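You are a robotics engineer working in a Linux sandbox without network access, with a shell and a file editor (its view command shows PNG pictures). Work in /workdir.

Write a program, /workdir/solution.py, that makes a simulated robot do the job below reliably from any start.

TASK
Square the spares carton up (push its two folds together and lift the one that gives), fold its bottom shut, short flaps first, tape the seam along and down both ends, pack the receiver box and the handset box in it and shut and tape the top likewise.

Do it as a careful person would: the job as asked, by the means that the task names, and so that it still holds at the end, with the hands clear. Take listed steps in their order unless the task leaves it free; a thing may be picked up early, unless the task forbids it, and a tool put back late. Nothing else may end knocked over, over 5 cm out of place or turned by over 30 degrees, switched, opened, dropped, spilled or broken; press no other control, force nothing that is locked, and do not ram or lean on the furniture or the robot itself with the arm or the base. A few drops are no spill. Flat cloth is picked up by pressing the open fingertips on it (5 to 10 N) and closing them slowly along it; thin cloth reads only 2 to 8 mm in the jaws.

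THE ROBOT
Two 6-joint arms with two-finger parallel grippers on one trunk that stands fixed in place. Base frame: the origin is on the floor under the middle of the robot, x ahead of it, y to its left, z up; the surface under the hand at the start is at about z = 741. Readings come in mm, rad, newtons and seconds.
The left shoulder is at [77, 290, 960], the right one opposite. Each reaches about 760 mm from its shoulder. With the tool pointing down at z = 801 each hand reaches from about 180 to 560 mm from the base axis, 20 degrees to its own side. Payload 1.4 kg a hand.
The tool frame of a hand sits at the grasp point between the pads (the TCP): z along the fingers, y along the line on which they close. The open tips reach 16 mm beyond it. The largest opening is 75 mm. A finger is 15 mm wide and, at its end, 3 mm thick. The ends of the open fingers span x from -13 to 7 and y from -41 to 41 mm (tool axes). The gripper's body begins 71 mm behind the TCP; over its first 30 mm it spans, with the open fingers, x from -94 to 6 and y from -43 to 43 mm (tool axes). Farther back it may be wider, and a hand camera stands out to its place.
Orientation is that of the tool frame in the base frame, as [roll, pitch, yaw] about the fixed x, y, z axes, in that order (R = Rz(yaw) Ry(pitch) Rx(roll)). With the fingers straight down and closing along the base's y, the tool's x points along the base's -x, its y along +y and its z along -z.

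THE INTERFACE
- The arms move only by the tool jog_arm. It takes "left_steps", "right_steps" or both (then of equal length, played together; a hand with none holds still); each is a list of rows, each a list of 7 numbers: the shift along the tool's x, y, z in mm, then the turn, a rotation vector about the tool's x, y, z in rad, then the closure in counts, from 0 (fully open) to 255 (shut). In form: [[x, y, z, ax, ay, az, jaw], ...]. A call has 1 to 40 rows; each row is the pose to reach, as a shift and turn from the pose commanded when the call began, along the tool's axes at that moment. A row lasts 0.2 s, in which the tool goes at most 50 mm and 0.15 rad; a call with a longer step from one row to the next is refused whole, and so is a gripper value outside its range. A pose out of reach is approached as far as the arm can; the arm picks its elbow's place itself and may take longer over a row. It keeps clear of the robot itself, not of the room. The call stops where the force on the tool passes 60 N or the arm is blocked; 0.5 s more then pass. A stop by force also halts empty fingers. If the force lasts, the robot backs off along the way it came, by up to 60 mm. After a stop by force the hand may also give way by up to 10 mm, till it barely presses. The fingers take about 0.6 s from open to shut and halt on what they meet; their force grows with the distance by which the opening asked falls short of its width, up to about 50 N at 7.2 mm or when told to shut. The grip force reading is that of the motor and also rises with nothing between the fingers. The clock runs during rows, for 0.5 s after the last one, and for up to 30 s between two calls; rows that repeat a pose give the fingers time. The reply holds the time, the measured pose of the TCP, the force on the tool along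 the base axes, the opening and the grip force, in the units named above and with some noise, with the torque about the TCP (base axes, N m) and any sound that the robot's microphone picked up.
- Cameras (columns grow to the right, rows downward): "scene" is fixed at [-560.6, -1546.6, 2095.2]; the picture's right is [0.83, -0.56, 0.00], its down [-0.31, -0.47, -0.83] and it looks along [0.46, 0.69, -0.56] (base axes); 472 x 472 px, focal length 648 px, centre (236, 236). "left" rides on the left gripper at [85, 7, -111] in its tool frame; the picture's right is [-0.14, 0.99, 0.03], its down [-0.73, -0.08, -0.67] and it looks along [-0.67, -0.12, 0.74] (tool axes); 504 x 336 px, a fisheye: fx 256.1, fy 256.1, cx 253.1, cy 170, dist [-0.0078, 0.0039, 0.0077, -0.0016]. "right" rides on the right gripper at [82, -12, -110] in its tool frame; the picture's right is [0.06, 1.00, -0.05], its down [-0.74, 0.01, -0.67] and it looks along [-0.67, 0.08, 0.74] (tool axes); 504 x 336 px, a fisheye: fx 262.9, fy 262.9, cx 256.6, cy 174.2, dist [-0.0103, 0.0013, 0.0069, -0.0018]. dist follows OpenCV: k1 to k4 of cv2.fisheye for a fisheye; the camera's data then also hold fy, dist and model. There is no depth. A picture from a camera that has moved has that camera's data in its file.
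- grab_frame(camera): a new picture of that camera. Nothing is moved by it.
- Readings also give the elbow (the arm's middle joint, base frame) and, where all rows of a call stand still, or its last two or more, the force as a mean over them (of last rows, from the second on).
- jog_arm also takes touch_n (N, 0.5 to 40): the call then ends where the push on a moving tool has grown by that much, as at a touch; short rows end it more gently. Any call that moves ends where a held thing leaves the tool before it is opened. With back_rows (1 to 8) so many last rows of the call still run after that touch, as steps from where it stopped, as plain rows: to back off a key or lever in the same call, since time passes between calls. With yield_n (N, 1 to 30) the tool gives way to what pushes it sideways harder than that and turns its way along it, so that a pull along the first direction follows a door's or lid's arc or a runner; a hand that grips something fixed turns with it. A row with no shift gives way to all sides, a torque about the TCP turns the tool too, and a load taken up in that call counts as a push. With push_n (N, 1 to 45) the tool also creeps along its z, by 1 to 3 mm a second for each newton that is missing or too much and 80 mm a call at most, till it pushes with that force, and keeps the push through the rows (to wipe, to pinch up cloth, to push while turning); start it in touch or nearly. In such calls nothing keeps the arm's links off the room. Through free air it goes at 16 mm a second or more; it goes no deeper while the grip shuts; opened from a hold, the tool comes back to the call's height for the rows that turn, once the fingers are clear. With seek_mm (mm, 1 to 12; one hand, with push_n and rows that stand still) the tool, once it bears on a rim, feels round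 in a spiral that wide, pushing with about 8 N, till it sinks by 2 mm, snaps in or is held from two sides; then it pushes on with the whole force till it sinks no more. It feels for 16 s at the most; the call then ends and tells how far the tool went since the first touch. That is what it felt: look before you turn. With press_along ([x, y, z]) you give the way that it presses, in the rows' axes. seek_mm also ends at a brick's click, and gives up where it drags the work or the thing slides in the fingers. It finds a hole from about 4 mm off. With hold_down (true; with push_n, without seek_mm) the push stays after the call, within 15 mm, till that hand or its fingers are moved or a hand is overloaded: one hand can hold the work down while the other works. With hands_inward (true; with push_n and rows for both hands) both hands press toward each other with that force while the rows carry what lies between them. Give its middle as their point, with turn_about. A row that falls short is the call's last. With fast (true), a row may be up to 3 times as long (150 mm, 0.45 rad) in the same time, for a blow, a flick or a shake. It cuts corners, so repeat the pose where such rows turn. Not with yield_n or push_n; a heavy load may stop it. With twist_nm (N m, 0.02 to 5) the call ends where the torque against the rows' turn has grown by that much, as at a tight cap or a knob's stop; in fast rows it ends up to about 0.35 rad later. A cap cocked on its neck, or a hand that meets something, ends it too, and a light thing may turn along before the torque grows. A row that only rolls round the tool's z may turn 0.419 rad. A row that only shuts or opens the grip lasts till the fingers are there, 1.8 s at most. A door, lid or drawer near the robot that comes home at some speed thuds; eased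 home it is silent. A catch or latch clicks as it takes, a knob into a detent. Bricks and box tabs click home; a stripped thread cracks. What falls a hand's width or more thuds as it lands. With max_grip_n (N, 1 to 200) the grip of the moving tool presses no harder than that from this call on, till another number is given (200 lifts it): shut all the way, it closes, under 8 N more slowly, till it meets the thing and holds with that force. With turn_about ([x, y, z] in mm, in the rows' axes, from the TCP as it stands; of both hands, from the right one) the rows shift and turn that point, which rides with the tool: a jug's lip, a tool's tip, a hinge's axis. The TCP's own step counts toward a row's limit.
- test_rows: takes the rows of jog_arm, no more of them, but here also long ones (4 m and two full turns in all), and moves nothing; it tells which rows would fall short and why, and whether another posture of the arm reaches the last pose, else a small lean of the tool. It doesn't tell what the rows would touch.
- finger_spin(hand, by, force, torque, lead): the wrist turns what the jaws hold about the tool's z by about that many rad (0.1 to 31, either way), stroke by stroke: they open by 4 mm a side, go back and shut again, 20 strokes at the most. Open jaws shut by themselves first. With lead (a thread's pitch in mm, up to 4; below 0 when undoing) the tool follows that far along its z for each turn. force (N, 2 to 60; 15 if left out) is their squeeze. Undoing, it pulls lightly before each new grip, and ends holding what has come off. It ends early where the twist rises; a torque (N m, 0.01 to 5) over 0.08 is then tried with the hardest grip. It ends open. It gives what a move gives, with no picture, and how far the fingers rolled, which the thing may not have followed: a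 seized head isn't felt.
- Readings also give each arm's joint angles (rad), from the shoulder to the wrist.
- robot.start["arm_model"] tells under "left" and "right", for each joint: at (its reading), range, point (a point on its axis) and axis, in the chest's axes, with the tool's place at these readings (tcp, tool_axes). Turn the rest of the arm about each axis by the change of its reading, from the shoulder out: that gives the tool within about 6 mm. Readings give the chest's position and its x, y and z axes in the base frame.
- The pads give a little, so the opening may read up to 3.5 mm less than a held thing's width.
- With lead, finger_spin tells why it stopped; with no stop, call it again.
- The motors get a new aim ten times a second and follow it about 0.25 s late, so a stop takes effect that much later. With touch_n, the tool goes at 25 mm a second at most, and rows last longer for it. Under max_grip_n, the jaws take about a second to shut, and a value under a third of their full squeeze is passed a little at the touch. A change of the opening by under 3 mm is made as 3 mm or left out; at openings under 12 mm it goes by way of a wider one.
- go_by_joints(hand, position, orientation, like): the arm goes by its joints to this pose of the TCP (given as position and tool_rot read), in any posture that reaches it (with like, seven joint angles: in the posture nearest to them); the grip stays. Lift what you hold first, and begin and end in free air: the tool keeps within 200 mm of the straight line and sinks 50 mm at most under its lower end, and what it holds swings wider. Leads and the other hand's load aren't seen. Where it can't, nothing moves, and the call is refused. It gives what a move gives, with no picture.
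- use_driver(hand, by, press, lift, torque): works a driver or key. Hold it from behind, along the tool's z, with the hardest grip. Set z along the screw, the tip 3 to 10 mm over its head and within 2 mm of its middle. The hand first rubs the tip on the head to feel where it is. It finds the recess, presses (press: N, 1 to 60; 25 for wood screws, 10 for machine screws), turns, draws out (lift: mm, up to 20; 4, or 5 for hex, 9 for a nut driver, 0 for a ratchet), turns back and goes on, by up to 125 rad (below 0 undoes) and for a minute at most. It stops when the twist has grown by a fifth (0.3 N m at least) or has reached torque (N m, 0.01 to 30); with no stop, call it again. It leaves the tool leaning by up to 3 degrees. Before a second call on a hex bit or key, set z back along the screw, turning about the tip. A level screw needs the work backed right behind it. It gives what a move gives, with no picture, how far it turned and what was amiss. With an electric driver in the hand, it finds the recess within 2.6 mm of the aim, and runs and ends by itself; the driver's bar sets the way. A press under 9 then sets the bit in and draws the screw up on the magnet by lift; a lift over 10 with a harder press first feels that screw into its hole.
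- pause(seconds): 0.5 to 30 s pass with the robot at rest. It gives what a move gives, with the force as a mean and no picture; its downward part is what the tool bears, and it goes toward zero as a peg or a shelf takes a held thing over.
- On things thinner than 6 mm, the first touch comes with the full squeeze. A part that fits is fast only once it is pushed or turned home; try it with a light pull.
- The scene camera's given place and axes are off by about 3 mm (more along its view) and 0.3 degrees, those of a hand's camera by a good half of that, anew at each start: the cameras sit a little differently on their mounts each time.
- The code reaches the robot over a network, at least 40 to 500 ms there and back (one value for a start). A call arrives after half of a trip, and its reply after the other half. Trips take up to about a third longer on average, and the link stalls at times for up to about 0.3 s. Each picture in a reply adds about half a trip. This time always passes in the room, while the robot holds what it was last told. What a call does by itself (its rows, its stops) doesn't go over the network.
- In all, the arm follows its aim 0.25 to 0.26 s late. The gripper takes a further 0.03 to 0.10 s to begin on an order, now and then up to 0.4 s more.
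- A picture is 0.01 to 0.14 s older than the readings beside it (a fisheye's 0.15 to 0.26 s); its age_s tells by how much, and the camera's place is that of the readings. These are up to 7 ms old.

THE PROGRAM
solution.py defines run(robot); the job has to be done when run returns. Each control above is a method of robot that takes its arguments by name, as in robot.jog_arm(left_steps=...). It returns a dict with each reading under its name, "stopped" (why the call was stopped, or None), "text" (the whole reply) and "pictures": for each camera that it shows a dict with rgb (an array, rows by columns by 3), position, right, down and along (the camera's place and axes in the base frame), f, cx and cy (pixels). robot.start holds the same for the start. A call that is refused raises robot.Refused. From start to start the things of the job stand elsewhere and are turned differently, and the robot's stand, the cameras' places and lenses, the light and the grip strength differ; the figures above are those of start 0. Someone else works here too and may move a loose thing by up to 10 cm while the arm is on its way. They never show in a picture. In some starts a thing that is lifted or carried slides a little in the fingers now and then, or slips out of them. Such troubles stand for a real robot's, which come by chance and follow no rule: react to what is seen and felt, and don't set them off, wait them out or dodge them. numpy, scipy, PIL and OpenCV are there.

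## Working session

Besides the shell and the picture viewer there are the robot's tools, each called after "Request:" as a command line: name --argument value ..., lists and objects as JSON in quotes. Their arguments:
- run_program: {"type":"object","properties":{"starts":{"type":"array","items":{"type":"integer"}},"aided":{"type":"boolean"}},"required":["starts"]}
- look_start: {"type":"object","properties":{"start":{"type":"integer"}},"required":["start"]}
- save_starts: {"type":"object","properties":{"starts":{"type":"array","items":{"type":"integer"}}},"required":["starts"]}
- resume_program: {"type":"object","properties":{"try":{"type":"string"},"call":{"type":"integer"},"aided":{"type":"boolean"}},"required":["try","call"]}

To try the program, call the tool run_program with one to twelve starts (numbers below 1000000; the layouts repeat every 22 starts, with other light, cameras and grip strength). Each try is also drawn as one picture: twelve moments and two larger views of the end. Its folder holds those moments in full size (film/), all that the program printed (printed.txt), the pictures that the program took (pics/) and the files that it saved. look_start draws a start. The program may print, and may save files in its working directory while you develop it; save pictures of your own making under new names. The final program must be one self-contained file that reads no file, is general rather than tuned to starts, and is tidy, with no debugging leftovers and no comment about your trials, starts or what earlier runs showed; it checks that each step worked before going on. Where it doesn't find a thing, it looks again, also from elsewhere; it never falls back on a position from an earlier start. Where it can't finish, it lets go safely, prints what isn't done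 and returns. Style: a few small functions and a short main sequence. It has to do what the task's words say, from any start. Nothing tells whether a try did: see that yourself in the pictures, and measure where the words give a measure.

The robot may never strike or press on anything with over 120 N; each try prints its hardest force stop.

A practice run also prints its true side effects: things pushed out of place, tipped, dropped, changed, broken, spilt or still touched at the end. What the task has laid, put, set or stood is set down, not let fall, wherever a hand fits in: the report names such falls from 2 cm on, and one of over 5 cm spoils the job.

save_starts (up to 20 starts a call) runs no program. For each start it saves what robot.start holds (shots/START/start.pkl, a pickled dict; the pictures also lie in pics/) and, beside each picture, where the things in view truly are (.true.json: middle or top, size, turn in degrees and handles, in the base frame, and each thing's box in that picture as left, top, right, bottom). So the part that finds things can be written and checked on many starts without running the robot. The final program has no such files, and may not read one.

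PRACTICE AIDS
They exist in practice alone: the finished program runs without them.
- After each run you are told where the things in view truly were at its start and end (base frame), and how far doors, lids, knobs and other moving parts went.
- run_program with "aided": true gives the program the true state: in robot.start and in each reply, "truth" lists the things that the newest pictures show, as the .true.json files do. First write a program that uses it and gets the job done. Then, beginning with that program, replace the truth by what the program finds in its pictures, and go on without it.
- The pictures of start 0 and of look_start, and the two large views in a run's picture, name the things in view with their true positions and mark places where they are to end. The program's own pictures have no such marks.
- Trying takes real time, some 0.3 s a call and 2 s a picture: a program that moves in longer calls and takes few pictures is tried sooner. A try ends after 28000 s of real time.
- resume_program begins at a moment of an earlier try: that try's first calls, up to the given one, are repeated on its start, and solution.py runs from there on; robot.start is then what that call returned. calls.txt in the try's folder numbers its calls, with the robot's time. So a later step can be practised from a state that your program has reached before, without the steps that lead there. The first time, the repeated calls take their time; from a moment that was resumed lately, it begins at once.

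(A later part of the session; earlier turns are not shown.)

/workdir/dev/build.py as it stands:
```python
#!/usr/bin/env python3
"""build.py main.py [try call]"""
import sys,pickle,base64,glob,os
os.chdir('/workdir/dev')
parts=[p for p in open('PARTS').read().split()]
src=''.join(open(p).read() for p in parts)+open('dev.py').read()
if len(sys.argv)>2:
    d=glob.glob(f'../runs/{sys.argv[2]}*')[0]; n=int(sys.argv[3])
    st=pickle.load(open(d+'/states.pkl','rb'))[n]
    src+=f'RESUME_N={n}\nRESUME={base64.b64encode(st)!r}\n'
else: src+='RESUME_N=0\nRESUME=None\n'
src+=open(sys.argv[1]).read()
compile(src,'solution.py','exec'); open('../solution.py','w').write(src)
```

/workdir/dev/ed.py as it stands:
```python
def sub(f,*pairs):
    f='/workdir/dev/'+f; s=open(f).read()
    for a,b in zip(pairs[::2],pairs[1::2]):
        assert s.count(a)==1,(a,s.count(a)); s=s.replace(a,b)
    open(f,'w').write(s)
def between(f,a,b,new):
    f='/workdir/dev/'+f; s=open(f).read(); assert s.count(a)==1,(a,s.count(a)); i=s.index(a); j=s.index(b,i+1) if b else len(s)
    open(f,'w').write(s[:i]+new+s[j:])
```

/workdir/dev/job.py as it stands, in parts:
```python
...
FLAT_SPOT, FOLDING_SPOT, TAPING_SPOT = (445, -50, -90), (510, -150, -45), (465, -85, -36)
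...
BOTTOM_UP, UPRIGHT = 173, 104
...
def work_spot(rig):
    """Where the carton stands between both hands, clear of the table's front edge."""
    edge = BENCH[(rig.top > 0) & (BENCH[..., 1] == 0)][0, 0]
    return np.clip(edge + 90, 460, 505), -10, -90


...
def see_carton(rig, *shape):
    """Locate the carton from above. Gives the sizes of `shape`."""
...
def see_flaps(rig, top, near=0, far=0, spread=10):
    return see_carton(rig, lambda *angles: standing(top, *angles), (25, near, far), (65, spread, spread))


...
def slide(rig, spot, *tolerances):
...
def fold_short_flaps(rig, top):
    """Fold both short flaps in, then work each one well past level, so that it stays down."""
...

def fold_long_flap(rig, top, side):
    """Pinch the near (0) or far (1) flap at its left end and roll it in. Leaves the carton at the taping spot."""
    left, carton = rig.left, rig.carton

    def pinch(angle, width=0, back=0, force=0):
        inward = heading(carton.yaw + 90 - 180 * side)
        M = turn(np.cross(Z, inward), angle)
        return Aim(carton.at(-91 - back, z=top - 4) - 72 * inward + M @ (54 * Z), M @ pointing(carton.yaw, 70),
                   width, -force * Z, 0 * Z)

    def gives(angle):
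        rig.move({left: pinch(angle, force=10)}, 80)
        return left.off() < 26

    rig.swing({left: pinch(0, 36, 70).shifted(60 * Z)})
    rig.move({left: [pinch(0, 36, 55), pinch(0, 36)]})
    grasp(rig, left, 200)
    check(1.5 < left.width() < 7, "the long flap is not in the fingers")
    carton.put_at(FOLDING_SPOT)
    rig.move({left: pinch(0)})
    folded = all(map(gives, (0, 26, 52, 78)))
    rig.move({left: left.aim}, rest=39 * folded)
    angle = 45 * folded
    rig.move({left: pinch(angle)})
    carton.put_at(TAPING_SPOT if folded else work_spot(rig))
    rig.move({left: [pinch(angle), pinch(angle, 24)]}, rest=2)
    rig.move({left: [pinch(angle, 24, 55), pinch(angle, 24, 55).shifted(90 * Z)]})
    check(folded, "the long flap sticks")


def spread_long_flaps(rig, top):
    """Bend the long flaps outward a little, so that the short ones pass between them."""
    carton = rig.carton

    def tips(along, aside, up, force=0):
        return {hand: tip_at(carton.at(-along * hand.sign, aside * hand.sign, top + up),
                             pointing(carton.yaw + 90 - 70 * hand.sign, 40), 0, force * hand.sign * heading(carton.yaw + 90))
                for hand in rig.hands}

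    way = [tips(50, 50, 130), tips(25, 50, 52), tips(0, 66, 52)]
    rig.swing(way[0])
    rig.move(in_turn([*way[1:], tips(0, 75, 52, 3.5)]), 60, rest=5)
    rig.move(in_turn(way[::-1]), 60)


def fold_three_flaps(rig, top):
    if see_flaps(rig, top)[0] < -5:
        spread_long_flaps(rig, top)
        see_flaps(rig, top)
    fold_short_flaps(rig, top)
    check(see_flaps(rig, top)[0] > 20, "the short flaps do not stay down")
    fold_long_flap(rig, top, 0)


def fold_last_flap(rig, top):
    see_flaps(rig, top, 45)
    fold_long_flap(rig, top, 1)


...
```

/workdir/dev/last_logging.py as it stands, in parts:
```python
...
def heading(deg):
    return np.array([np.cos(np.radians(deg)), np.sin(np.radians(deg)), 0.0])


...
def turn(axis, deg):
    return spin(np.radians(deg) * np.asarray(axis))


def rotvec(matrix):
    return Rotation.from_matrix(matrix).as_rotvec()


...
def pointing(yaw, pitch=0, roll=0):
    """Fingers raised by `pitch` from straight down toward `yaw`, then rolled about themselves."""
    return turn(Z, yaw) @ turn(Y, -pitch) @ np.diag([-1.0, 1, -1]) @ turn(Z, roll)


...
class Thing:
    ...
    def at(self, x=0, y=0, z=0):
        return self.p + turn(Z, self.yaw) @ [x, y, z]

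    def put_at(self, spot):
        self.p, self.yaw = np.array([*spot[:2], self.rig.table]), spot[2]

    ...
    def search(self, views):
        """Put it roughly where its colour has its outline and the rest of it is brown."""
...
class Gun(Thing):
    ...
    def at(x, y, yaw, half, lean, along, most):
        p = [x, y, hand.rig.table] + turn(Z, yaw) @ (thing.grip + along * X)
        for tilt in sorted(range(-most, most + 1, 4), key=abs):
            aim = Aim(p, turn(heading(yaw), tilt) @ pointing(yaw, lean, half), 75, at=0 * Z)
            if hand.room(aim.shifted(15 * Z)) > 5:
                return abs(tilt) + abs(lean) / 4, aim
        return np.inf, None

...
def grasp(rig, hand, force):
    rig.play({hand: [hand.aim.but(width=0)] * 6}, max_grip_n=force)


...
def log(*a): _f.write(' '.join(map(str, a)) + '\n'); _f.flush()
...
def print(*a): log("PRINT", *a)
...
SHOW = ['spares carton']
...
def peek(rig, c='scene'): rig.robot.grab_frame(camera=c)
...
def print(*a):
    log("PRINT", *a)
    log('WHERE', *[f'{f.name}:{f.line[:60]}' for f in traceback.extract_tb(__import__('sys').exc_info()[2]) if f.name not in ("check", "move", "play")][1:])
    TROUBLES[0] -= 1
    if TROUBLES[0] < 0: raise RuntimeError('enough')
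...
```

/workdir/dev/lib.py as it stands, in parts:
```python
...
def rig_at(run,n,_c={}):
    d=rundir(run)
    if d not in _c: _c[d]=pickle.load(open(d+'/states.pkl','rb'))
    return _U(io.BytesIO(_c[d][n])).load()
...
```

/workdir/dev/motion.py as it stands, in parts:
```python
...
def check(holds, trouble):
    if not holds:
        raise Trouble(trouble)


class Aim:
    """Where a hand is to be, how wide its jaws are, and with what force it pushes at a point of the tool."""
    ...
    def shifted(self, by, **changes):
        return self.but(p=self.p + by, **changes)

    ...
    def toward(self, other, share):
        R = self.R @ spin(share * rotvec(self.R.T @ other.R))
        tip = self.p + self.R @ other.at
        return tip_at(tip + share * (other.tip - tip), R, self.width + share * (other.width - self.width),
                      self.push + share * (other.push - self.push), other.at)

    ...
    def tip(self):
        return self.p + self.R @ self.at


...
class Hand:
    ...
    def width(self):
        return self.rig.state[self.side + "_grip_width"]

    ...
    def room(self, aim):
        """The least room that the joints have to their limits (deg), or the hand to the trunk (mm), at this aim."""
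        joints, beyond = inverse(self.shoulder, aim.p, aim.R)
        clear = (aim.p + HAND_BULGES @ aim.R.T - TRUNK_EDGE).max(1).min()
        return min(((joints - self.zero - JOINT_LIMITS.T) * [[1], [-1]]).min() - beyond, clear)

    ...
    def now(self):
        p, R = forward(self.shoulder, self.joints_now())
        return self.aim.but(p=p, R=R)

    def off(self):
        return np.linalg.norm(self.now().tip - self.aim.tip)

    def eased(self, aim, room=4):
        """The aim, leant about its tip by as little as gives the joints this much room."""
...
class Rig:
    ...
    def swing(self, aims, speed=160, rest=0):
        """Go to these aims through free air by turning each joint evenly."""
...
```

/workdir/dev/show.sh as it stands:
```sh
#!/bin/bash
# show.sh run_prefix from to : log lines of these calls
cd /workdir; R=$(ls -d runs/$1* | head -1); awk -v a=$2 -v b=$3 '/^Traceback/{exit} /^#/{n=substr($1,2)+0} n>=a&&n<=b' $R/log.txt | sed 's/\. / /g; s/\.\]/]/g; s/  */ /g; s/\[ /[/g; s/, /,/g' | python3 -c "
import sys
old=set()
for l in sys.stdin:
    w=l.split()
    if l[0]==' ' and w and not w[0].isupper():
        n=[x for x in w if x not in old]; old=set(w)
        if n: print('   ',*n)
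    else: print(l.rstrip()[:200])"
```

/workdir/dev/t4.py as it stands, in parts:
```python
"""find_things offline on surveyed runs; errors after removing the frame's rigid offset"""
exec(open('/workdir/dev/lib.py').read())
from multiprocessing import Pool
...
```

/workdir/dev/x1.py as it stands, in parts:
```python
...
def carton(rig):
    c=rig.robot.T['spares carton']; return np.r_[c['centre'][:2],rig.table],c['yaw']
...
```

```bash
cd /workdir; grep -n "def is_at" -A6 dev/find.py; grep -n "def locate" -A26 dev/find.py; cat dev/dry.py | head -60; cat dev/lib.py; cat dev/ed.py
```

```text
140:    def is_at(self, spot, mm=30, deg=10):
141-        return np.linalg.norm(self.p[:2] - spot[:2]) < mm and abs(wrap(self.yaw - spot[2])) < deg
142-
143-    def at(self, x=0, y=0, z=0):
144-        return self.p + turn(Z, self.yaw) @ [x, y, z]
145-
146-    def put_at(self, spot):
184:    def locate(self, views, within=(30, 30, 15), shape=None, sizes=(), spread=()):
185-        """Fit its place and heading, and the sizes of `shape`, to the views. Gives the sizes, or None if unclear."""
186-        shape = shape or (lambda: self.solids)
187-        spot = self.spot
188-        for _ in range(3):
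189-            found, self.clarity = fit(views, self.shows, lambda *x: placed(shape(*x[3:]), *x[:2], self.rig.table, x[2]),
190-                                      [*spot, *sizes], [*within, *spread])
191-            if self.clarity < 0.5:
192-                break
193-            if (abs(found[:3] - spot) < 0.93 * np.array(within)).all():
194-                self.solids = shape(*found[3:])
195-                self.put_at(found)
196-                return list(found[3:])
197-            spot = found[:3]
198-        return None
199-
200-
201-BOX, BOX_SPREAD = (126, 46, 40), (28, 20, 20)
202-HANDLE, HUB = block((-154, -26), (-28, -6), (12, 46)), disc(36, 8.5, 35.5, (52, 55))
203-ROLL_AND_NOSE = [disc(36, 8.5, 54, (0, 58)), block((20, 153), (-62, -20), (0, 58))]
204-ROLLER, GUN_GRIP = np.array([142, -51, 29]), (-50, -17, 26)
205-# For each roll about the handle in which the gun can rest: how far its nose points up, how much farther back it is
206-# to be gripped because of its side plate, and the height of that grip.
207-GUN_RESTS = {0: (0, 0, 26), 90: (7, 20, 22), 180: (4, 32, 25), 270: (21, 20, 40)}
208-
209-
210-class Gun(Thing):
"""dry.py [run call]: run solution.py on a fake robot to catch unreachable poses"""
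import sys,pickle,glob,os,numpy as np
sys.path.insert(0,'/workdir/dev'); os.makedirs('/tmp/dry',exist_ok=True); os.chdir('/tmp/dry')
T={}; last=None
if len(sys.argv)<3:
    from cam import start,truth
    last=start(18); T=truth(18)
else:
  d=glob.glob(f'/workdir/runs/{sys.argv[1]}*')[0]; n=int(sys.argv[2])
  for k,name,r,p in pickle.load(open(d+'/rec.pkl','rb')):
    if k<=n:
        T.update({t['name']:t for t in r.get('truth',[])})
        if 'left_position' in r: last=r
for a in sys.argv[3:]: exec(a)
last=dict(last,truth=list(T.values()),text='',stopped=None)
last["pictures"]=__import__("cam").start(18)["pictures"]
class Fake:
    start=last; Refused=RuntimeError
    def __getattr__(s,n): return lambda **k:last
g={'__name__':'sol'}; exec(compile(open('/workdir/solution.py').read(),'/workdir/solution.py','exec'),g); g["calibrate"]=lambda *a:None; g["DRY"]=True; H=g['Hand']; H.joints_now=lambda s:s.joints(s.aim); H.anchor=lambda s:None; H.width=lambda s:s.aim.width if hasattr(s,'aim') else 75
import traceback; from tapek import arm,dist,plate,POLE,GUN
TR=[]; _play=g['Rig'].play
def play(s,tracks,**options):
    who=[f'{f.name}:{f.line[:50]}' for f in traceback.extract_stack() if f.name not in('play','move','swing')][-1]
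    for i in range(0,len(next(iter(tracks.values()))),2): TR.append((who,[tracks[h][::-1][i] if h in tracks else h.aim for h in s.hands],s.table,s.right.weight>3))
    _play(s,tracks,**options)
_e=H.eased; EZ={}
def eased(s,a,room=4):
    b=_e(s,a,room); d=np.degrees(np.linalg.norm(g['rotvec'](a.R.T@b.R)))
    if d>1: who=s.side+[f' {f.name}:{f.line[:50]}' for f in traceback.extract_stack() if f.name not in('eased','move','swing')][-1]; EZ[who]=max(EZ.get(who,0),round(d))
    return b
H.eased=eased; g['Rig'].play=play; g["run"](Fake())
W={}
for who,(a,b),t,gun in TR:
    A,B=arm('left',a.p,a.R,round(a.width,-1))[0],arm('right',b.p,b.R,round(b.width,-1))[0]
    if gun: B=np.vstack([B,b.p+(GUN+g['ROLLER']-g['GUN_GRIP'])@g['HAND_ON_GUN']@b.R.T])
    AB=np.vstack([A,B])
    W[who]=np.minimum(W.get(who,999),[dist(A,B),plate(AB),dist(AB,POLE),AB[:,2].min()-(t or 741)+22])
with open('/tmp/dry/warn.txt','w') as f:
    for k,v in W.items():
        if v.min()<10: print('NEAR arms/plate/pole/table+22',v.round(),k,file=f)
    for k,v in EZ.items(): print('EASED',v,k,file=f)
"""all parts as one module, for offline tests"""
import os,sys,pickle,glob,time
for _p in open('/workdir/dev/PARTS').read().split(): exec(compile(open('/workdir/dev/'+_p).read(),'/workdir/dev/'+_p,'exec'))
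np.set_printoptions(precision=1,suppress=True,linewidth=220)
def save(f,rgb): cv2.imwrite(f,np.ascontiguousarray(rgb[...,::-1]))
def sheet(I,cols,f='/workdir/v/a.png'):
    I=[np.dstack([i]*3) if i.ndim==2 else i for i in I]; I=I+[0*I[0]]*(-len(I)%cols); save(f,np.vstack([np.hstack(I[i:i+cols]) for i in range(0,len(I),cols)]).astype(np.uint8))
class _U(pickle.Unpickler):
    def persistent_load(s, n): return globals()[n]
def kept(f): return _U(open(glob.glob(f if f[0]=='/' else '/workdir/runs/'+f)[0],'rb')).load()
import io
def rundir(run): return sorted(glob.glob(f'/workdir/runs/{run}*'))[0]
def rig_at(run,n,_c={}):
    d=rundir(run)
    if d not in _c: _c[d]=pickle.load(open(d+'/states.pkl','rb'))
    return _U(io.BytesIO(_c[d][n])).load()
def views_of(run):
    """{call: View} with .T (truth so far) and .rig"""
    d=rundir(run); out={}; T={}; files={s:[f for f in sorted(glob.glob(f'{d}/pics/*_{s}.png'),key=lambda f:int(f.split('/')[-1].split('_')[0]))] for s in('left','right')}
    rec=pickle.load(open(d+'/rec.pkl','rb'))
    for s in files: k=sum(s in p for *_,p in rec); files[s]=files[s][len(files[s])-k:]
    for n,name,r,p in rec:
        T={**T,**{t['name']:t for t in r.get('truth',[])}}
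        for s in files:
            if s in p:
                p[s]['rgb']=cv2.imread(files[s].pop(0))[...,::-1].copy(); rig=rig_at(run,n)
                rig.robot=type('F',(),dict(grab_frame=lambda self,camera:dict(pictures=p)))(); v=out[n]=View(getattr(rig,s)); v.T=T; rig.robot=None; v.rig=rig
    return out
def surveyed(run,n=None):
    """calibrated survey views, truth, rig"""
    V=views_of(run); vs=list(V.values())[:2*len(SURVEY)]; rig=rig_at(run,n or list(V)[2*len(SURVEY)-1]+1)
    for v in vs: v.correct(getattr(rig,v.side))
    return vs,vs[-1].T,rig
def sub(f,*pairs):
    f='/workdir/dev/'+f; s=open(f).read()
    for a,b in zip(pairs[::2],pairs[1::2]):
        assert s.count(a)==1,(a,s.count(a)); s=s.replace(a,b)
    open(f,'w').write(s)
def between(f,a,b,new):
    f='/workdir/dev/'+f; s=open(f).read(); assert s.count(a)==1,(a,s.count(a)); i=s.index(a); j=s.index(b,i+1) if b else len(s)
    open(f,'w').write(s[:i]+new+s[j:])
```

```bash
cd /workdir && python3 - <<'E'
import glob,re,numpy as np
# hand offset after the push to FOLDING_SPOT, and the carton's place before folding, in all logged runs
E=[];P=[]
for f in sorted(glob.glob('runs/*/log.txt')):
    n=int(f.split('/')[1][:3])
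    if n<94: continue
    L=open(f).read().split('\n'); C=[l for l in L if l.startswith('#') or 'SEEN carton' in l]
    for i,l in enumerate(C[:-1]):
        if ' fold_long_fl' in l and ' gives ' in C[i+1]:
            e=np.array(re.search(r' e \[([^\]]*)\]',l).group(1).split(),float); E.append((np.linalg.norm(e),e[2],f.split('/')[1],l.split()[0]))
        if 'SEEN carton' in l and 'fold_short_f' in C[i+1]:
            m=re.search(r'\[([^\]]*)\] (\S+)',l); P.append([*map(float,m.group(1).split()),float(m.group(2))])
a=np.array([e[:2] for e in E]);print(len(a),np.percentile(a,[5,50,90,95,98],axis=0).round(1))
for e in sorted(E,key=lambda e:-e[1])[:22]: print('%.0f'%e[0],*e[1:])
P=np.array(P);print(len(P));print(np.percentile(P,[0,1,5,50,95,99,100],axis=0).round())
E
```

```text
362 [[ 1.  -4. ]
 [ 3.3 -1. ]
 [ 5.9  0. ]
 [ 7.1  1. ]
 [14.2  2.8]]
61 55.0 118_start181 #276
37 37.0 120_start207 #179
38 36.0 118_start181 #211
14 12.0 120_start207 #164
7 4.0 118_start181 #341
3 3.0 094_start66 #179
4 3.0 097_start96 #384
5 3.0 118_start181 #196
3 2.0 095_start80 #236
5 2.0 105_start124 #420
3 2.0 107_start142 #173
15 2.0 118_start181 #559
7 1.0 094_start50 #397
2 1.0 094_start66 #378
2 1.0 094_start73 #178
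1 1.0 094_start75 #179
16 1.0 095_start25 #478
2 1.0 095_start71 #462
3 1.0 095_start80 #221
2 1.0 095_start82 #461
1 1.0 097_start107 #188
2 1.0 097_start90 #368
182
[[ 364.  -37. -112.]
 [ 423.  -22. -100.]
 [ 453.  -13.  -97.]
 [ 467.   -7.  -90.]
 [ 491.   11.  -87.]
 [ 520.   21.  -85.]
 [ 546.   66.  -78.]]
```

```bash
cd /workdir/dev && cat > t64.py <<'E'
exec(open('/workdir/dev/lib.py').read())
rig=rig_at('120_start207',140)
class F:
    pass
def dry(top,spot):
    rig.carton.put_at(spot); worst=[0]
    def move(paths,speed=0,rest=0):
        for h,w in paths.items():
            for a in np.ravel(w):
                b=h.eased(a); d=np.degrees(np.linalg.norm(rotvec(a.R.T@b.R))); worst[0]=max(worst[0],d+100*(h.room(b)<0)); h.aim=a
    rig.move=rig.swing=move
    for h in rig.hands: h.off=lambda:0
    fold_short_flaps(rig,top); return round(worst[0])
for x in (460,490):
  for s in np.linspace(0,1,6):
    spot=np.array([x,-10,-90])+s*(np.array(FOLDING_SPOT)-[x,-10,-90]); print(spot,dry(BOTTOM_UP,spot),dry(UPRIGHT,spot))
for spot in [(364,-10,-90),(400,-10,-90),(546,66,-90),(520,20,-80),(460,-80,-90),(460,60,-90),(460,-10,-65),(460,-10,-115)]: print(spot,dry(BOTTOM_UP,np.array(spot)),dry(UPRIGHT,np.array(spot)))
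E
python3 t64.py
```

```text
[460. -10. -90.] 8 4
[470. -38. -81.] 20 15
[480. -66. -72.] 32 28
[490. -94. -63.] 45 39
[ 500. -122.  -54.] 55 54
[ 510. -150.  -45.] 160 160
[490. -10. -90.] 8 4
[494. -38. -81.] 20 17
[498. -66. -72.] 32 28
[502. -94. -63.] 45 40
[ 506. -122.  -54.] 57 54
[ 510. -150.  -45.] 160 160
(364, -10, -90) 7 4
(400, -10, -90) 6 2
(546, 66, -90) 22 18
(520, 20, -80) 15 13
(460, -80, -90) 17 11
(460, 60, -90) 9 6
(460, -10, -65) 32 29
(460, -10, -115) 25 22
```

```bash
cd /workdir/dev && mkdir -p bak5 && cp $(cat PARTS) bak5/ && python3 - <<'E'
from ed import *
sub('job.py','''    def gives(angle):
        rig.move({left: pinch(angle, force=10)}, 80)
''','''    def bring_to(spot):
        """Push the carton there by the flap. If it tips instead of sliding, right it and carry it."""
        start = pinch(0)
        carton.put_at(spot)
        for share in (0.25, 0.5, 0.75, 1):
            rig.move({left: start.toward(pinch(0), share)})
            if left.off() > 20:
                return rig.move({left: [start, start.shifted(30 * Z), pinch(0).shifted(30 * Z), pinch(0)]})

    def gives(angle):
        rig.move({left: pinch(angle, force=10)}, 80)
''','''    carton.put_at(FOLDING_SPOT)
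    rig.move({left: pinch(0)})
''','''    bring_to(FOLDING_SPOT)
''','''    if see_flaps(rig, top)[0] < -5:
        spread_long_flaps(rig, top)
''','''    short = see_flaps(rig, top)[0]
    if short > 20:
        slide(rig, work_spot(rig), 60, 15)
    elif short < -5:
        spread_long_flaps(rig, top)
''')
E
cat > m.py <<'E'
def main(rig):
    fold_long_flap(rig, BOTTOM_UP, 1)
    see_flaps(rig, BOTTOM_UP, 62, 62, 28)
SHOW += ['spares carton left wall', 'spares carton right wall']
E
python3 build.py m.py 120 175
```

```text
(no output)
```

Request:
resume_program --try "120_start207" --call 175 --aided true

```text
start 207: the program ran to its end; ended at 456 s after 3 calls; force stops 0; side effects: none; picture: runs/122_start207/film.png
truly, at the start (base frame, mm): spares carton middle [450.0, -85.0, 744.0], turned -69.0 degrees; receiver box middle [386.0, 134.0, 759.0], turned -41.0 degrees; spares carton inside top [408.0, -101.0, 816.0], turned -69.0 degrees; handset box middle [598.0, 100.0, 756.0], turned 53.0 degrees; spares carton front bottom flap middle [369.0, -116.0, 744.0], turned to 0.0 degrees (shut 90.0, open 0.0); spares carton back bottom flap middle [420.0, -247.0, 753.0], turned to 0.0 degrees (shut 90.0, open 0.0); spares carton left bottom flap middle [362.0, -87.0, 750.0], turned to 0.0 degrees (shut 90.0, open 0.0); spares carton right bottom flap middle [435.0, -273.0, 746.0], turned to -0.0 degrees (shut 90.0, open 0.0); spares carton left wall middle [439.0, -57.0, 750.0], turned to 2.0 degrees (shut 90.0, open 0.0); spares carton back wall middle [501.0, -215.0, 753.0], turned to 178.0 degrees (shut 90.0, open 0.0); spares carton right wall middle [512.0, -243.0, 746.0], turned to 2.0 degrees (shut 90.0, open 0.0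); spares carton left top flap middle [515.0, -27.0, 750.0], turned to 0.0 degrees (shut 90.0, open 0.0); spares carton front top flap middle [530.0, -53.0, 744.0], turned to 0.0 degrees (shut 90.0, open 0.0); spares carton back top flap middle [581.0, -184.0, 753.0], turned to 0.0 degrees (shut 90.0, open 0.0); blue tape gun middle [591.0, -473.0, 771.0], turned -16.0 degrees
truly, at the end (base frame, mm): spares carton middle [410.0, -154.0, 864.0], turned -44.0 degrees; receiver box middle [421.0, 350.0, 759.0], turned 1.0 degrees; spares carton inside top [460.0, -102.0, 908.0], turned -44.0 degrees; handset box middle [421.0, 431.0, 756.0], turned -180.0 degrees; spares carton left bottom flap middle [413.0, -60.0, 910.0], turned to 90.3 degrees (shut 90.0, open 0.0); spares carton back bottom flap middle [514.0, -55.0, 950.0], turned to 0.4 degrees (shut 90.0, open 0.0); spares carton left wall middle [389.0, -34.0, 864.0], turned to 87.2 degrees (shut 90.0, open 0.0); spares carton back wall middle [514.0, -55.0, 864.0], turned to 92.8 degrees (shut 90.0, open 0.0); spares carton front bottom flap middle [427.0, -137.0, 940.0], turned to 43.3 degrees (shut 90.0, open 0.0); spares carton left top flap middle [389.0, -35.0, 781.0], turned to 1.3 degrees (shut 90.0, open 0.0); spares carton right bottom flap middle [511.0, -149.0, 909.0], turned to 92.2 degrees (shut 90.0, open 0.0); spares carton back top flap middle [512.0, -58.0, 777.0], turned to 5.6 degrees (shut 90.0, open 0.0); spares carton right wall middle [536.0, -175.0, 864.0], turned to 87.2 degrees (shut 90.0, open 0.0); spares carton front top flap middle [411.0, -154.0, 777.0], turned to 1.2 degrees (shut 90.0, open 0.0); spares carton right top flap middle [536.0, -175.0, 781.0], turned to 0.0 degrees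 (shut 90.0, open 0.0)
truly, parts that move: spares carton front bottom flap turns from 90 (shut) to 0 (open) degrees: 0 at the start, -0.1 to 79 on the way, 43.3 at the end; spares carton back bottom flap turns from 90 (shut) to 0 (open) degrees: 0 at the start, 0 to 0.5 on the way, 0.4 at the end; spares carton left bottom flap turns from 90 (shut) to 0 (open) degrees: 0 at the start, 0 to 149.7 on the way, 90.3 at the end; spares carton right bottom flap turns from 90 (shut) to 0 (open) degrees: -0 at the start, -0 to 152.7 on the way, 92.2 at the end; spares carton left wall turns from 90 (shut) to 0 (open) degrees: 2 at the start, 2 to 135 on the way, 87.2 at the end; spares carton back wall turns from 90 (shut) to 0 (open) degrees: 178 at the start, 45 to 178 on the way, 92.8 at the end; spares carton right wall turns from 90 (shut) to 0 (open) degrees: 2 at the start, 2 to 135 on the way, 87.2 at the end; spares carton left top flap turns from 90 (shut) to 0 (open) degrees: 0 at the start, 0 to 4.2 on the way, 1.3 at the end
```

```bash
cd /workdir; dev/show.sh 122 0 999 | cut -c1-200
```

```text
#176 fold_long_fl 452 L [377 68 1025] e [-1 0 0] w36
    bT=6 fB=43 lW=87 rB=92 rW=87 spa[411,-155,864]y-43t90 spa[388,-35,864]y0t spa[537,-175,864]y0t
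#177 fold_long_fl 454 L [434 27 965] e [-1 -2 1] w36
#178 fold_long_fl 456 L [434 27 965] e [-1 -2 1] w0
    spa[410,-154,864]y-44t90 spa[389,-34,864]y0t spa[536,-175,864]y0t
```

```bash
cd /workdir/dev && cat > m.py <<'E'
def main(rig):
    fold_last_flap(rig, BOTTOM_UP)
    see_flaps(rig, BOTTOM_UP, 62, 62, 28)
SHOW += ['spares carton left wall', 'spares carton right wall']
E
python3 build.py m.py 120 175
```

```text
(no output)
```

Request:
resume_program --try "120_start207" --call 175 --aided true

```text
start 207: the program ran to its end; ended at 481 s after 14 calls; force stops 0; side effects: none; picture: runs/123_start207/film.png
truly, at the start (base frame, mm): spares carton middle [450.0, -85.0, 744.0], turned -69.0 degrees; receiver box middle [386.0, 134.0, 759.0], turned -41.0 degrees; spares carton inside top [408.0, -101.0, 816.0], turned -69.0 degrees; handset box middle [598.0, 100.0, 756.0], turned 53.0 degrees; spares carton front bottom flap middle [369.0, -116.0, 744.0], turned to 0.0 degrees (shut 90.0, open 0.0); spares carton back bottom flap middle [420.0, -247.0, 753.0], turned to 0.0 degrees (shut 90.0, open 0.0); spares carton left bottom flap middle [362.0, -87.0, 750.0], turned to 0.0 degrees (shut 90.0, open 0.0); spares carton right bottom flap middle [435.0, -273.0, 746.0], turned to -0.0 degrees (shut 90.0, open 0.0); spares carton left wall middle [439.0, -57.0, 750.0], turned to 2.0 degrees (shut 90.0, open 0.0); spares carton back wall middle [501.0, -215.0, 753.0], turned to 178.0 degrees (shut 90.0, open 0.0); spares carton right wall middle [512.0, -243.0, 746.0], turned to 2.0 degrees (shut 90.0, open 0.0); spares carton left top flap middle [515.0, -27.0, 750.0], turned to 0.0 degrees (shut 90.0, open 0.0); spares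 carton front top flap middle [530.0, -53.0, 744.0], turned to 0.0 degrees (shut 90.0, open 0.0); spares carton back top flap middle [581.0, -184.0, 753.0], turned to 0.0 degrees (shut 90.0, open 0.0); blue tape gun middle [591.0, -473.0, 771.0], turned -16.0 degrees
truly, at the end (base frame, mm): spares carton middle [396.0, 0.0, 864.0], turned -88.0 degrees; receiver box middle [421.0, 350.0, 759.0], turned 1.0 degrees; spares carton inside top [467.0, 3.0, 908.0], turned -88.0 degrees; handset box middle [421.0, 431.0, 756.0], turned -180.0 degrees; spares carton back bottom flap middle [539.0, 9.0, 950.0], turned to 0.9 degrees (shut 90.0, open 0.0); spares carton left bottom flap middle [466.0, 71.0, 911.0], turned to 89.9 degrees (shut 90.0, open 0.0); spares carton left wall middle [464.0, 107.0, 864.0], turned to 91.2 degrees (shut 90.0, open 0.0); spares carton front bottom flap middle [420.0, 1.0, 940.0], turned to 43.3 degrees (shut 90.0, open 0.0); spares carton back wall middle [539.0, 9.0, 864.0], turned to 88.8 degrees (shut 90.0, open 0.0); spares carton right bottom flap middle [469.0, -61.0, 909.0], turned to 91.9 degrees (shut 90.0, open 0.0); spares carton left top flap middle [464.0, 106.0, 781.0], turned to 1.3 degrees (shut 90.0, open 0.0); spares carton right wall middle [471.0, -97.0, 864.0], turned to 91.2 degrees (shut 90.0, open 0.0); spares carton back top flap middle [536.0, 9.0, 777.0], turned to 4.7 degrees (shut 90.0, open 0.0); spares carton front top flap middle [396.0, 0.0, 777.0], turned to 1.4 degrees (shut 90.0, open 0.0); spares carton right top flap middle [471.0, -97.0, 781.0], turned to 0.0 degrees (shut 90.0, open 0.0)
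truly, parts that move: spares carton front bottom flap turns from 90 (shut) to 0 (open) degrees: 0 at the start, 0 to 43.3 on the way, 43.3 at the end; spares carton back bottom flap turns from 90 (shut) to 0 (open) degrees: 0 at the start, 0 to 2.8 on the way, 0.9 at the end; spares carton left bottom flap turns from 90 (shut) to 0 (open) degrees: 0 at the start, 0 to 90.3 on the way, 89.9 at the end; spares carton right bottom flap turns from 90 (shut) to 0 (open) degrees: -0 at the start, -0 to 92.2 on the way, 91.9 at the end; spares carton left wall turns from 90 (shut) to 0 (open) degrees: 2 at the start, 2 to 92.4 on the way, 91.2 at the end; spares carton back wall turns from 90 (shut) to 0 (open) degrees: 178 at the start, 87.6 to 178 on the way, 88.8 at the end; spares carton right wall turns from 90 (shut) to 0 (open) degrees: 2 at the start, 2 to 92.4 on the way, 91.2 at the end; spares carton left top flap turns from 90 (shut) to 0 (open) degrees: 0 at the start, 0 to 1.3 on the way, 1.3 at the end
```

```bash
cd /workdir; dev/show.sh 123 0 999 | cut -c1-200
```

```text
#176 see_carton 449 L [453 190 1272] e [-1 -1 0] w0 R [448 -190 1279] e [-2 0 0] w0
    fB=43 rB=92 rW=87 spa[411,-155,864]y-43t90 spa[537,-175,864]y0t
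 SEEN carton [464.5 -105.4] -44.1 clarity 0.96
 SIZES [86 52.6 -1.7]
#179 fold_long_fl 460 L [399 58 1025] e [-2 1 0] w37
    bT=6 lW=87 spa[388,-35,864]y0t
#180 fold_long_fl 462 L [449 10 965] e [0 0 0] w37
#181 fold_long_fl 465 L [449 10 965] e [-1 0 0] w3
    spa[389,-35,864]y0t spa[536,-175,864]y0t
#182 bring_to 466 L [461 -1 965] e [-1 3 9] w3 f [7 -7 -5]
    spa[415,-158,869]y-44t90 spa[394,-37,875]y0t spa[540,-179,863]y0t
#183 bring_to 467 L [473 -13 965] e [2 -1 22] w3 f [7 -7 -5]
    spa[422,-165,877]y-45t90 spa[403,-45,891]y0t spa[547,-187,862]y0t
#184 bring_to 469 L [497 -35 965] e [10 -7 52] w3 f [4 -4 -7]
    bB=2 lW=92 rW=92 spa[436,-177,894]y-44t91 spa[418,-59,937]y0t spa[550,-187,850]y0t
#185 gives 472 L [497 -35 965] e [11 -9 53] w3 f [2 -3 -16]
    bB=3 spa[437,-177,894]y-44t91 spa[551,-187,850]y0t
#186 fold_long_fl 472 L [497 -35 965] e [11 -9 53] w3 f [2 -3 -16]
#187 fold_long_fl 474 L [497 -35 965] e [11 -8 51] w3 f [2 -2 -6]
#188 fold_long_fl 478 L [532 81 965] e [-1 0 3] w24
    bT=5 lW=91 rW=91 spa[396,0,864]y-88t90 spa[464,107,864]y0t spa[471,-97,864]y0t
#189 fold_long_fl 480 L [532 136 1055] e [-1 0 5] w24
```

```bash
cd /workdir/dev && cat > m.py <<'E'
def main(rig):
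    left, carton, top, side = rig.left, rig.carton, BOTTOM_UP, 1
    def pinch(angle, width=0, back=0, force=0):
        inward = heading(carton.yaw + 90 - 180 * side)
        M = turn(np.cross(Z, inward), angle)
        return Aim(carton.at(-91 - back, z=top - 4) - 72 * inward + M @ (54 * Z), M @ pointing(carton.yaw, 70),
                   width, -force * Z, 0 * Z)
    end = pinch(0); carton.put_at((464.5, -105.4, -44.1)); start = pinch(0)
    rig.move({left: start})
    for up in (15, 30, 40): rig.move({left: start.shifted(up * Z)})
    peek(rig)
    for s in (.33, .66, 1): rig.move({left: start.toward(end, s).shifted(40 * Z)})
    for up in (20, 0): rig.move({left: end.shifted(up * Z)})
SHOW += ['spares carton left wall', 'spares carton right wall', 'spares carton back wall']
E
python3 build.py m.py 123 183
```

```text
(no output)
```

Request:
resume_program --try "123_start207" --call 183 --aided true

```text
start 207: the program ran to its end; ended at 476 s after 10 calls; force stops 0; side effects: sp carton back bottom is still touched; picture: runs/124_start207/film.png
truly, at the start (base frame, mm): spares carton middle [450.0, -85.0, 744.0], turned -69.0 degrees; receiver box middle [386.0, 134.0, 759.0], turned -41.0 degrees; spares carton inside top [408.0, -101.0, 816.0], turned -69.0 degrees; handset box middle [598.0, 100.0, 756.0], turned 53.0 degrees; spares carton front bottom flap middle [369.0, -116.0, 744.0], turned to 0.0 degrees (shut 90.0, open 0.0); spares carton back bottom flap middle [420.0, -247.0, 753.0], turned to 0.0 degrees (shut 90.0, open 0.0); spares carton left bottom flap middle [362.0, -87.0, 750.0], turned to 0.0 degrees (shut 90.0, open 0.0); spares carton right bottom flap middle [435.0, -273.0, 746.0], turned to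 -0.0 degrees (shut 90.0, open 0.0); spares carton left wall middle [439.0, -57.0, 750.0], turned to 2.0 degrees (shut 90.0, open 0.0); spares carton back wall middle [501.0, -215.0, 753.0], turned to 178.0 degrees (shut 90.0, open 0.0); spares carton right wall middle [512.0, -243.0, 746.0], turned to 2.0 degrees (shut 90.0, open 0.0); spares carton left top flap middle [515.0, -27.0, 750.0], turned to 0.0 degrees (shut 90.0, open 0.0); spares carton front top flap middle [530.0, -53.0, 744.0], turned to 0.0 degrees (shut 90.0, open 0.0); spares carton back top flap middle [581.0, -184.0, 753.0], turned to 0.0 degrees (shut 90.0, open 0.0); blue tape gun middle [591.0, -473.0, 771.0], turned -16.0 degrees
truly, at the end (base frame, mm): spares carton middle [429.0, -170.0, 893.0], turned -44.0 degrees; receiver box middle [421.0, 350.0, 759.0], turned 1.0 degrees; spares carton inside top [492.0, -131.0, 935.0], turned -44.0 degrees; handset box middle [421.0, 431.0, 756.0], turned -180.0 degrees; spares carton back bottom flap middle [558.0, -97.0, 971.0], turned to 0.6 degrees (shut 90.0, open 0.0); spares carton left bottom flap middle [450.0, -93.0, 961.0], turned to 90.3 degrees (shut 90.0, open 0.0); spares carton left wall middle [415.0, -55.0, 932.0], turned to 87.3 degrees (shut 90.0, open 0.0); spares carton back wall middle [534.0, -72.0, 892.0], turned to 92.7 degrees (shut 90.0, open 0.0); spares carton front bottom flap middle [467.0, -174.0, 963.0], turned to 43.3 degrees (shut 90.0, open 0.0); spares carton right bottom flap middle [539.0, -175.0, 908.0], turned to 92.2 degrees (shut 90.0, open 0.0); spares carton left top flap middle [393.0, -32.0, 856.0], turned to 1.3 degrees (shut 90.0, open 0.0); spares carton back top flap middle [509.0, -50.0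, 813.0], turned to 5.5 degrees (shut 90.0, open 0.0); spares carton right wall middle [549.0, -186.0, 852.0], turned to 87.3 degrees (shut 90.0, open 0.0); spares carton front top flap middle [406.0, -144.0, 813.0], turned to 0.9 degrees (shut 90.0, open 0.0); spares carton right top flap middle [526.0, -163.0, 776.0], turned to 0.0 degrees (shut 90.0, open 0.0); carton leaflet middle [913.0, -63.0, 875.0], turned -77.0 degrees
truly, parts that move: spares carton front bottom flap turns from 90 (shut) to 0 (open) degrees: 0 at the start, 0 to 43.3 on the way, 43.3 at the end; spares carton back bottom flap turns from 90 (shut) to 0 (open) degrees: 0 at the start, -1.4 to 1 on the way, 0.6 at the end; spares carton left bottom flap turns from 90 (shut) to 0 (open) degrees: 0 at the start, 0 to 90.3 on the way, 90.3 at the end; spares carton right bottom flap turns from 90 (shut) to 0 (open) degrees: -0 at the start, -0 to 92.2 on the way, 92.2 at the end; spares carton left wall turns from 90 (shut) to 0 (open) degrees: 2 at the start, 2 to 92.6 on the way, 87.3 at the end; spares carton back wall turns from 90 (shut) to 0 (open) degrees: 178 at the start, 87.4 to 178 on the way, 92.7 at the end; spares carton right wall turns from 90 (shut) to 0 (open) degrees: 2 at the start, 2 to 92.6 on the way, 87.3 at the end; spares carton left top flap turns from 90 (shut) to 0 (open) degrees: 0 at the start, 0 to 1.3 on the way, 1.3 at the end
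```

```bash
cd /workdir; dev/show.sh 124 0 999 | cut -c1-200
```

```text
#184 main 468 L [449 10 965] e [7 -6 17] w3 f [-3 3 -1]
    bT=6 fB=43 lW=93 rB=92 rW=93 spa[418,-161,873]y-44t90 spa[392,-37,884]y0t spa[513,-52,873]y0t spa[539,-176,862]y0t
#185 main 468 L [449 10 980] e [4 -2 8] w3 f [-3 2 0]
    spa[413,-155,876]y-44t90 spa[387,-31,890]y0t spa[508,-46,876]y0t spa[534,-170,862]y0t
#186 main 469 L [449 10 995] e [1 1 -1] w3
    spa[407,-149,879]y-44t91 spa[381,-26,897]y0t spa[501,-41,879]y0t spa[526,-164,861]y0t
#187 main 470 L [449 10 1005] e [-1 2 -6] w3
    spa[403,-145,880]y-44t90 spa[378,-22,901]y0t spa[497,-37,882]y0t spa[522,-160,861]y0t
#189 main 472 L [465 -5 1005] e [-1 3 -5] w3
    lW=87 rW=87 spa[409,-148,880]y-44t89 spa[389,-30,902]y0t spa[513,-50,883]y0t spa[533,-168,862]y0t
#190 main 473 L [480 -20 1005] e [-3 5 -1] w3 f [5 -5 -2]
    spa[415,-156,885]y-44t89 spa[397,-38,911]y0t spa[519,-57,885]y0t spa[538,-175,858]y0t
#191 main 474 L [497 -35 1005] e [-1 3 8] w3 f [4 -5 -3]
    spa[424,-165,890]y-44t89 spa[408,-49,926]y0t spa[529,-67,890]y0t spa[545,-183,854]y0t
#192 main 475 L [497 -35 985] e [4 -3 29] w3 f [4 -5 -5]
    spa[426,-168,891]y-44t89 spa[412,-52,929]y0t spa[532,-70,891]y0t spa[547,-185,853]y0t
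#193 main 476 L [497 -35 965] e [8 -8 49] w3 f [4 -4 -7]
    spa[429,-170,893]y-44t89 spa[415,-55,932]y0t spa[534,-72,892]y0t spa[549,-186,852]y0t
```

```bash
cd /workdir/dev && python3 - <<'E'
from ed import *
between('job.py','def fold_long_flap(','def spread_long_flaps(','''def fold_long_flap(rig, top, side, lift=0):
    """Pinch the near (0) or far (1) flap at its left end and roll it in. Leaves the carton at the taping spot.

    The carton is first slid by that flap to where the wrist can roll. If it tips instead, it is taken anew and lifted.
    """
    left, carton = rig.left, rig.carton

    def pinch(angle, width=0, back=0, force=0):
        inward = heading(carton.yaw + 90 - 180 * side)
        M = turn(np.cross(Z, inward), angle)
        return Aim(carton.at(-91 - back, z=top - 4) - 72 * inward + M @ (54 * Z), M @ pointing(carton.yaw, 70),
                   width, -force * Z, 0 * Z)

    def follows(share):
        rig.move({left: start.toward(pinch(0), share).shifted(lift * Z)})
        return left.now().tip[2] < left.aim.tip[2] + 15

    def gives(angle):
        rig.move({left: pinch(angle, force=10)}, 80)
        return left.off() < 26

    start = pinch(0)
    rig.swing({left: pinch(0, 36, 70).shifted(60 * Z)})
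    rig.move({left: [pinch(0, 36, 55), pinch(0, 36)]})
    grasp(rig, left, 200)
    check(1.5 < left.width() < 7, "the long flap is not in the fingers")
    carton.put_at(FOLDING_SPOT)
    followed = all(map(follows, np.linspace(0, 1, 5)))
    folded = followed and all(map(gives, (0, 26, 52, 78)))
    rig.move({left: left.aim}, rest=39 * folded)
    angle = 45 * folded
    rig.move({left: pinch(angle) if followed else left.aim})
    carton.put_at(TAPING_SPOT if folded else work_spot(rig))
    rig.move({left: [pinch(angle), pinch(angle, 24)]}, rest=2)
    rig.move({left: [pinch(angle, 24, 55), pinch(angle, 24, 55).shifted(90 * Z)]})
    if not followed and not lift:
        see_carton(rig)
        return fold_long_flap(rig, top, side, 30)
    check(folded, "the long flap sticks")


''')
E
cat > m.py <<'E'
def main(rig):
    fold_last_flap(rig, BOTTOM_UP)
    see_flaps(rig, BOTTOM_UP, 62, 62, 28)
SHOW += ['spares carton left wall', 'spares carton right wall']
E
python3 build.py m.py 120 175
```

```text
(no output)
```

Request:
resume_program --try "120_start207" --call 175 --aided true

```text
start 207: the program ran to its end; ended at 535 s after 35 calls; force stops 0; side effects: none; picture: runs/125_start207/film.png
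truly, at the start (base frame, mm): spares carton middle [450.0, -85.0, 744.0], turned -69.0 degrees; receiver box middle [386.0, 134.0, 759.0], turned -41.0 degrees; spares carton inside top [408.0, -101.0, 816.0], turned -69.0 degrees; handset box middle [598.0, 100.0, 756.0], turned 53.0 degrees; spares carton front bottom flap middle [369.0, -116.0, 744.0], turned to 0.0 degrees (shut 90.0, open 0.0); spares carton back bottom flap middle [420.0, -247.0, 753.0], turned to 0.0 degrees (shut 90.0, open 0.0); spares carton left bottom flap middle [362.0, -87.0, 750.0], turned to 0.0 degrees (shut 90.0, open 0.0); spares carton right bottom flap middle [435.0, -273.0, 746.0], turned to -0.0 degrees (shut 90.0, open 0.0); spares carton left wall middle [439.0, -57.0, 750.0], turned to 2.0 degrees (shut 90.0, open 0.0); spares carton back wall middle [501.0, -215.0, 753.0], turned to 178.0 degrees (shut 90.0, open 0.0); spares carton right wall middle [512.0, -243.0, 746.0], turned to 2.0 degrees (shut 90.0, open 0.0); spares carton left top flap middle [515.0, -27.0, 750.0], turned to 0.0 degrees (shut 90.0, open 0.0); spares carton front top flap middle [530.0, -53.0, 744.0], turned to 0.0 degrees (shut 90.0, open 0.0); spares carton back top flap middle [581.0, -184.0, 753.0], turned to 0.0 degrees (shut 90.0, open 0.0); blue tape gun middle [591.0, -473.0, 771.0], turned -16.0 degrees
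truly, at the end (base frame, mm): spares carton middle [431.0, -159.0, 864.0], turned -37.0 degrees; receiver box middle [421.0, 350.0, 759.0], turned 1.0 degrees; spares carton inside top [474.0, -102.0, 908.0], turned -37.0 degrees; handset box middle [421.0, 431.0, 756.0], turned -180.0 degrees; spares carton front bottom flap middle [446.0, -139.0, 940.0], turned to 43.3 degrees (shut 90.0, open 0.0); spares carton back bottom flap middle [498.0, -61.0, 939.0], turned to 45.1 degrees (shut 90.0, open 0.0); spares carton right bottom flap middle [524.0, -141.0, 909.0], turned to 91.9 degrees (shut 90.0, open 0.0); spares carton left bottom flap middle [420.0, -59.0, 910.0], turned to 90.3 degrees (shut 90.0, open 0.0); spares carton right wall middle [554.0, -161.0, 864.0], turned to 92.1 degrees (shut 90.0, open 0.0)
truly, parts that move: spares carton front bottom flap turns from 90 (shut) to 0 (open) degrees: 0 at the start, 0 to 43.3 on the way, 43.3 at the end; spares carton back bottom flap turns from 90 (shut) to 0 (open) degrees: 0 at the start, -1.7 to 81.2 on the way, 45.1 at the end; spares carton left bottom flap turns from 90 (shut) to 0 (open) degrees: 0 at the start, 0 to 90.7 on the way, 90.3 at the end; spares carton right bottom flap turns from 90 (shut) to 0 (open) degrees: -0 at the start, -0 to 92.2 on the way, 91.9 at the end; spares carton left wall turns from 90 (shut) to 0 (open) degrees: 2 at the start, 2 to 92.1 on the way, 92.1 at the end; spares carton back wall turns from 90 (shut) to 0 (open) degrees: 178 at the start, 87.9 to 178 on the way, 87.9 at the end; spares carton right wall turns from 90 (shut) to 0 (open) degrees: 2 at the start, 2 to 92.1 on the way, 92.1 at the end; spares carton left top flap turns from 90 (shut) to 0 (open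) degrees: 0 at the start, 0 to 1.3 on the way, 1.3 at the end
```

```bash
cd /workdir; dev/show.sh 125 0 999 | cut -c1-200
```

```text
#176 see_carton 449 L [453 190 1272] e [-1 -1 0] w0 R [448 -190 1279] e [-2 0 0] w0
    fB=43 rB=92 rW=87 spa[411,-155,864]y-43t90 spa[537,-175,864]y0t
 SEEN carton [464.5 -105.4] -44.1 clarity 0.96
 SIZES [86 52.6 -1.7]
#179 fold_long_fl 460 L [399 58 1025] e [-2 0 1] w37
    bT=6 lW=87 spa[388,-35,864]y0t
#180 fold_long_fl 463 L [449 10 965] e [0 0 -1] w37
#181 fold_long_fl 465 L [449 10 965] e [0 0 0] w3
    spa[410,-155,864]y-44t90 spa[389,-35,864]y0t spa[536,-175,864]y0t
#182 follows 466 L [449 10 965] e [0 0 0] w3
    spa[388,-35,864]y0t
#183 follows 466 L [461 -1 965] e [-2 3 8] w3 f [8 -7 -5]
    spa[414,-157,869]y-44t90 spa[394,-37,874]y0t spa[540,-179,863]y0t
#184 follows 467 L [473 -13 965] e [1 0 20] w3 f [8 -7 -6]
    spa[422,-165,877]y-44t90 spa[403,-45,890]y0t spa[547,-186,862]y0t
#185 fold_long_fl 468 L [473 -13 965] e [1 0 20] w3 f [8 -8 -6]
#186 fold_long_fl 469 L [473 -13 965] e [1 0 20] w3 f [8 -7 -6]
#187 fold_long_fl 473 L [532 81 965] e [-2 -1 1] w24
    bT=5 spa[396,-5,864]y-87t90 spa[463,101,864]y0t spa[472,-103,864]y0t
#188 fold_long_fl 475 L [532 136 1055] e [-1 -1 7] w24
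#189 see_carton 482 L [453 190 1272] e [-2 -1 4] w0 R [448 -190 1279] e [-2 0 0] w0
 SEEN carton [468.9 -0.6] -87.2 err [1.4 0.4] 0.3 clarity 0.96
#192 fold_long_fl 490 L [533 164 1025] e [1 0 -2] w34
    bT=5
#193 fold_long_fl 492 L [536 94 965] e [-1 0 -3] w34
#194 fold_long_fl 494 L [536 94 965] e [0 0 -4] w3
    spa[395,-5,864]y-87t90 spa[462,101,864]y0t
#195 follows 495 L [536 94 995] e [1 0 -7] w3
    spa[397,-3,886]y-87t88 spa[464,103,889]y0t spa[475,-100,886]y0t
#196 follows 496 L [526 62 995] e [0 0 -8] w3
    spa[406,-56,884]y-76t88 spa[452,59,887]y0t spa[501,-139,884]y0t
#197 follows 498 L [516 30 995] e [-2 1 -9] w3
    spa[417,-107,883]y-66t89 spa[441,15,886]y0t spa[525,-171,883]y0t
#198 follows 499 L [507 -3 995] e [-2 3 -13] w3
    spa[433,-150,877]y-55t88 spa[435,-26,882]y0t spa[550,-194,876]y0t
#199 follows 500 L [497 -35 995] e [-6 3 -15] w3
    spa[446,-191,873]y-45t88 spa[426,-69,879]y0t spa[570,-213,872]y0t
#200 gives 503 L [497 -35 965] e [-4 11 1] w3 f [8 -9 -15]
    bT=10 lW=88 rW=88 spa[450,-182,866]y-44t90 spa[428,-62,868]y0t spa[575,-202,863]y0t
#201 gives 505 L [480 -51 960] e [0 14 0] w3 f [7 -7 -14]
    bB=29 bT=15 lW=87 rW=87 spa[455,-179,866]y-42t91 spa[431,-59,867]y0t spa[581,-197,862]y0t
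#202 gives 508 L [466 -65 944] e [1 18 -4] w3 f [6 -7 -13]
    bB=57 bT=19 lW=88 rW=88 spa[460,-180,866]y-40t92 spa[431,-61,864]y0t spa[587,-192,862]y0t
#203 gives 510 L [459 -72 922] e [-1 19 -2] w3 f [7 -7 -12]
    bB=81 spa[459,-181,864]y-40t92 spa[429,-62,862]y0t spa[585,-193,862]y0t
#204 fold_long_fl 519 L [459 -72 922] e [-1 19 -2] w3 f [7 -7 -12]
#205 fold_long_fl 522 L [470 -62 949] e [2 15 0] w3 f [6 -6 -3]
    bB=52 bT=11 spa[457,-182,873]y-42t93 spa[432,-62,872]y0t spa[583,-199,866]y0t
#206 fold_long_fl 524 L [411 -4 949] e [1 1 -1] w25
    bB=45 bT=8 lW=92 rW=92 spa[431,-159,864]y-37t90 spa[390,-39,864]y0t spa[554,-161,864]y0t
#207 fold_long_fl 526 L [367 28 1039] e [0 0 0] w25
#208 see_carton 534 L [453 190 1272] e [0 0 -1] w0 R [448 -190 1279] e [-2 0 0] w0
 SEEN carton [474.9 -100.8] -36.8 err [2.9 -0.8] -0.2 clarity 0.93
 SIZES [85.8 51.7 50.7]
```

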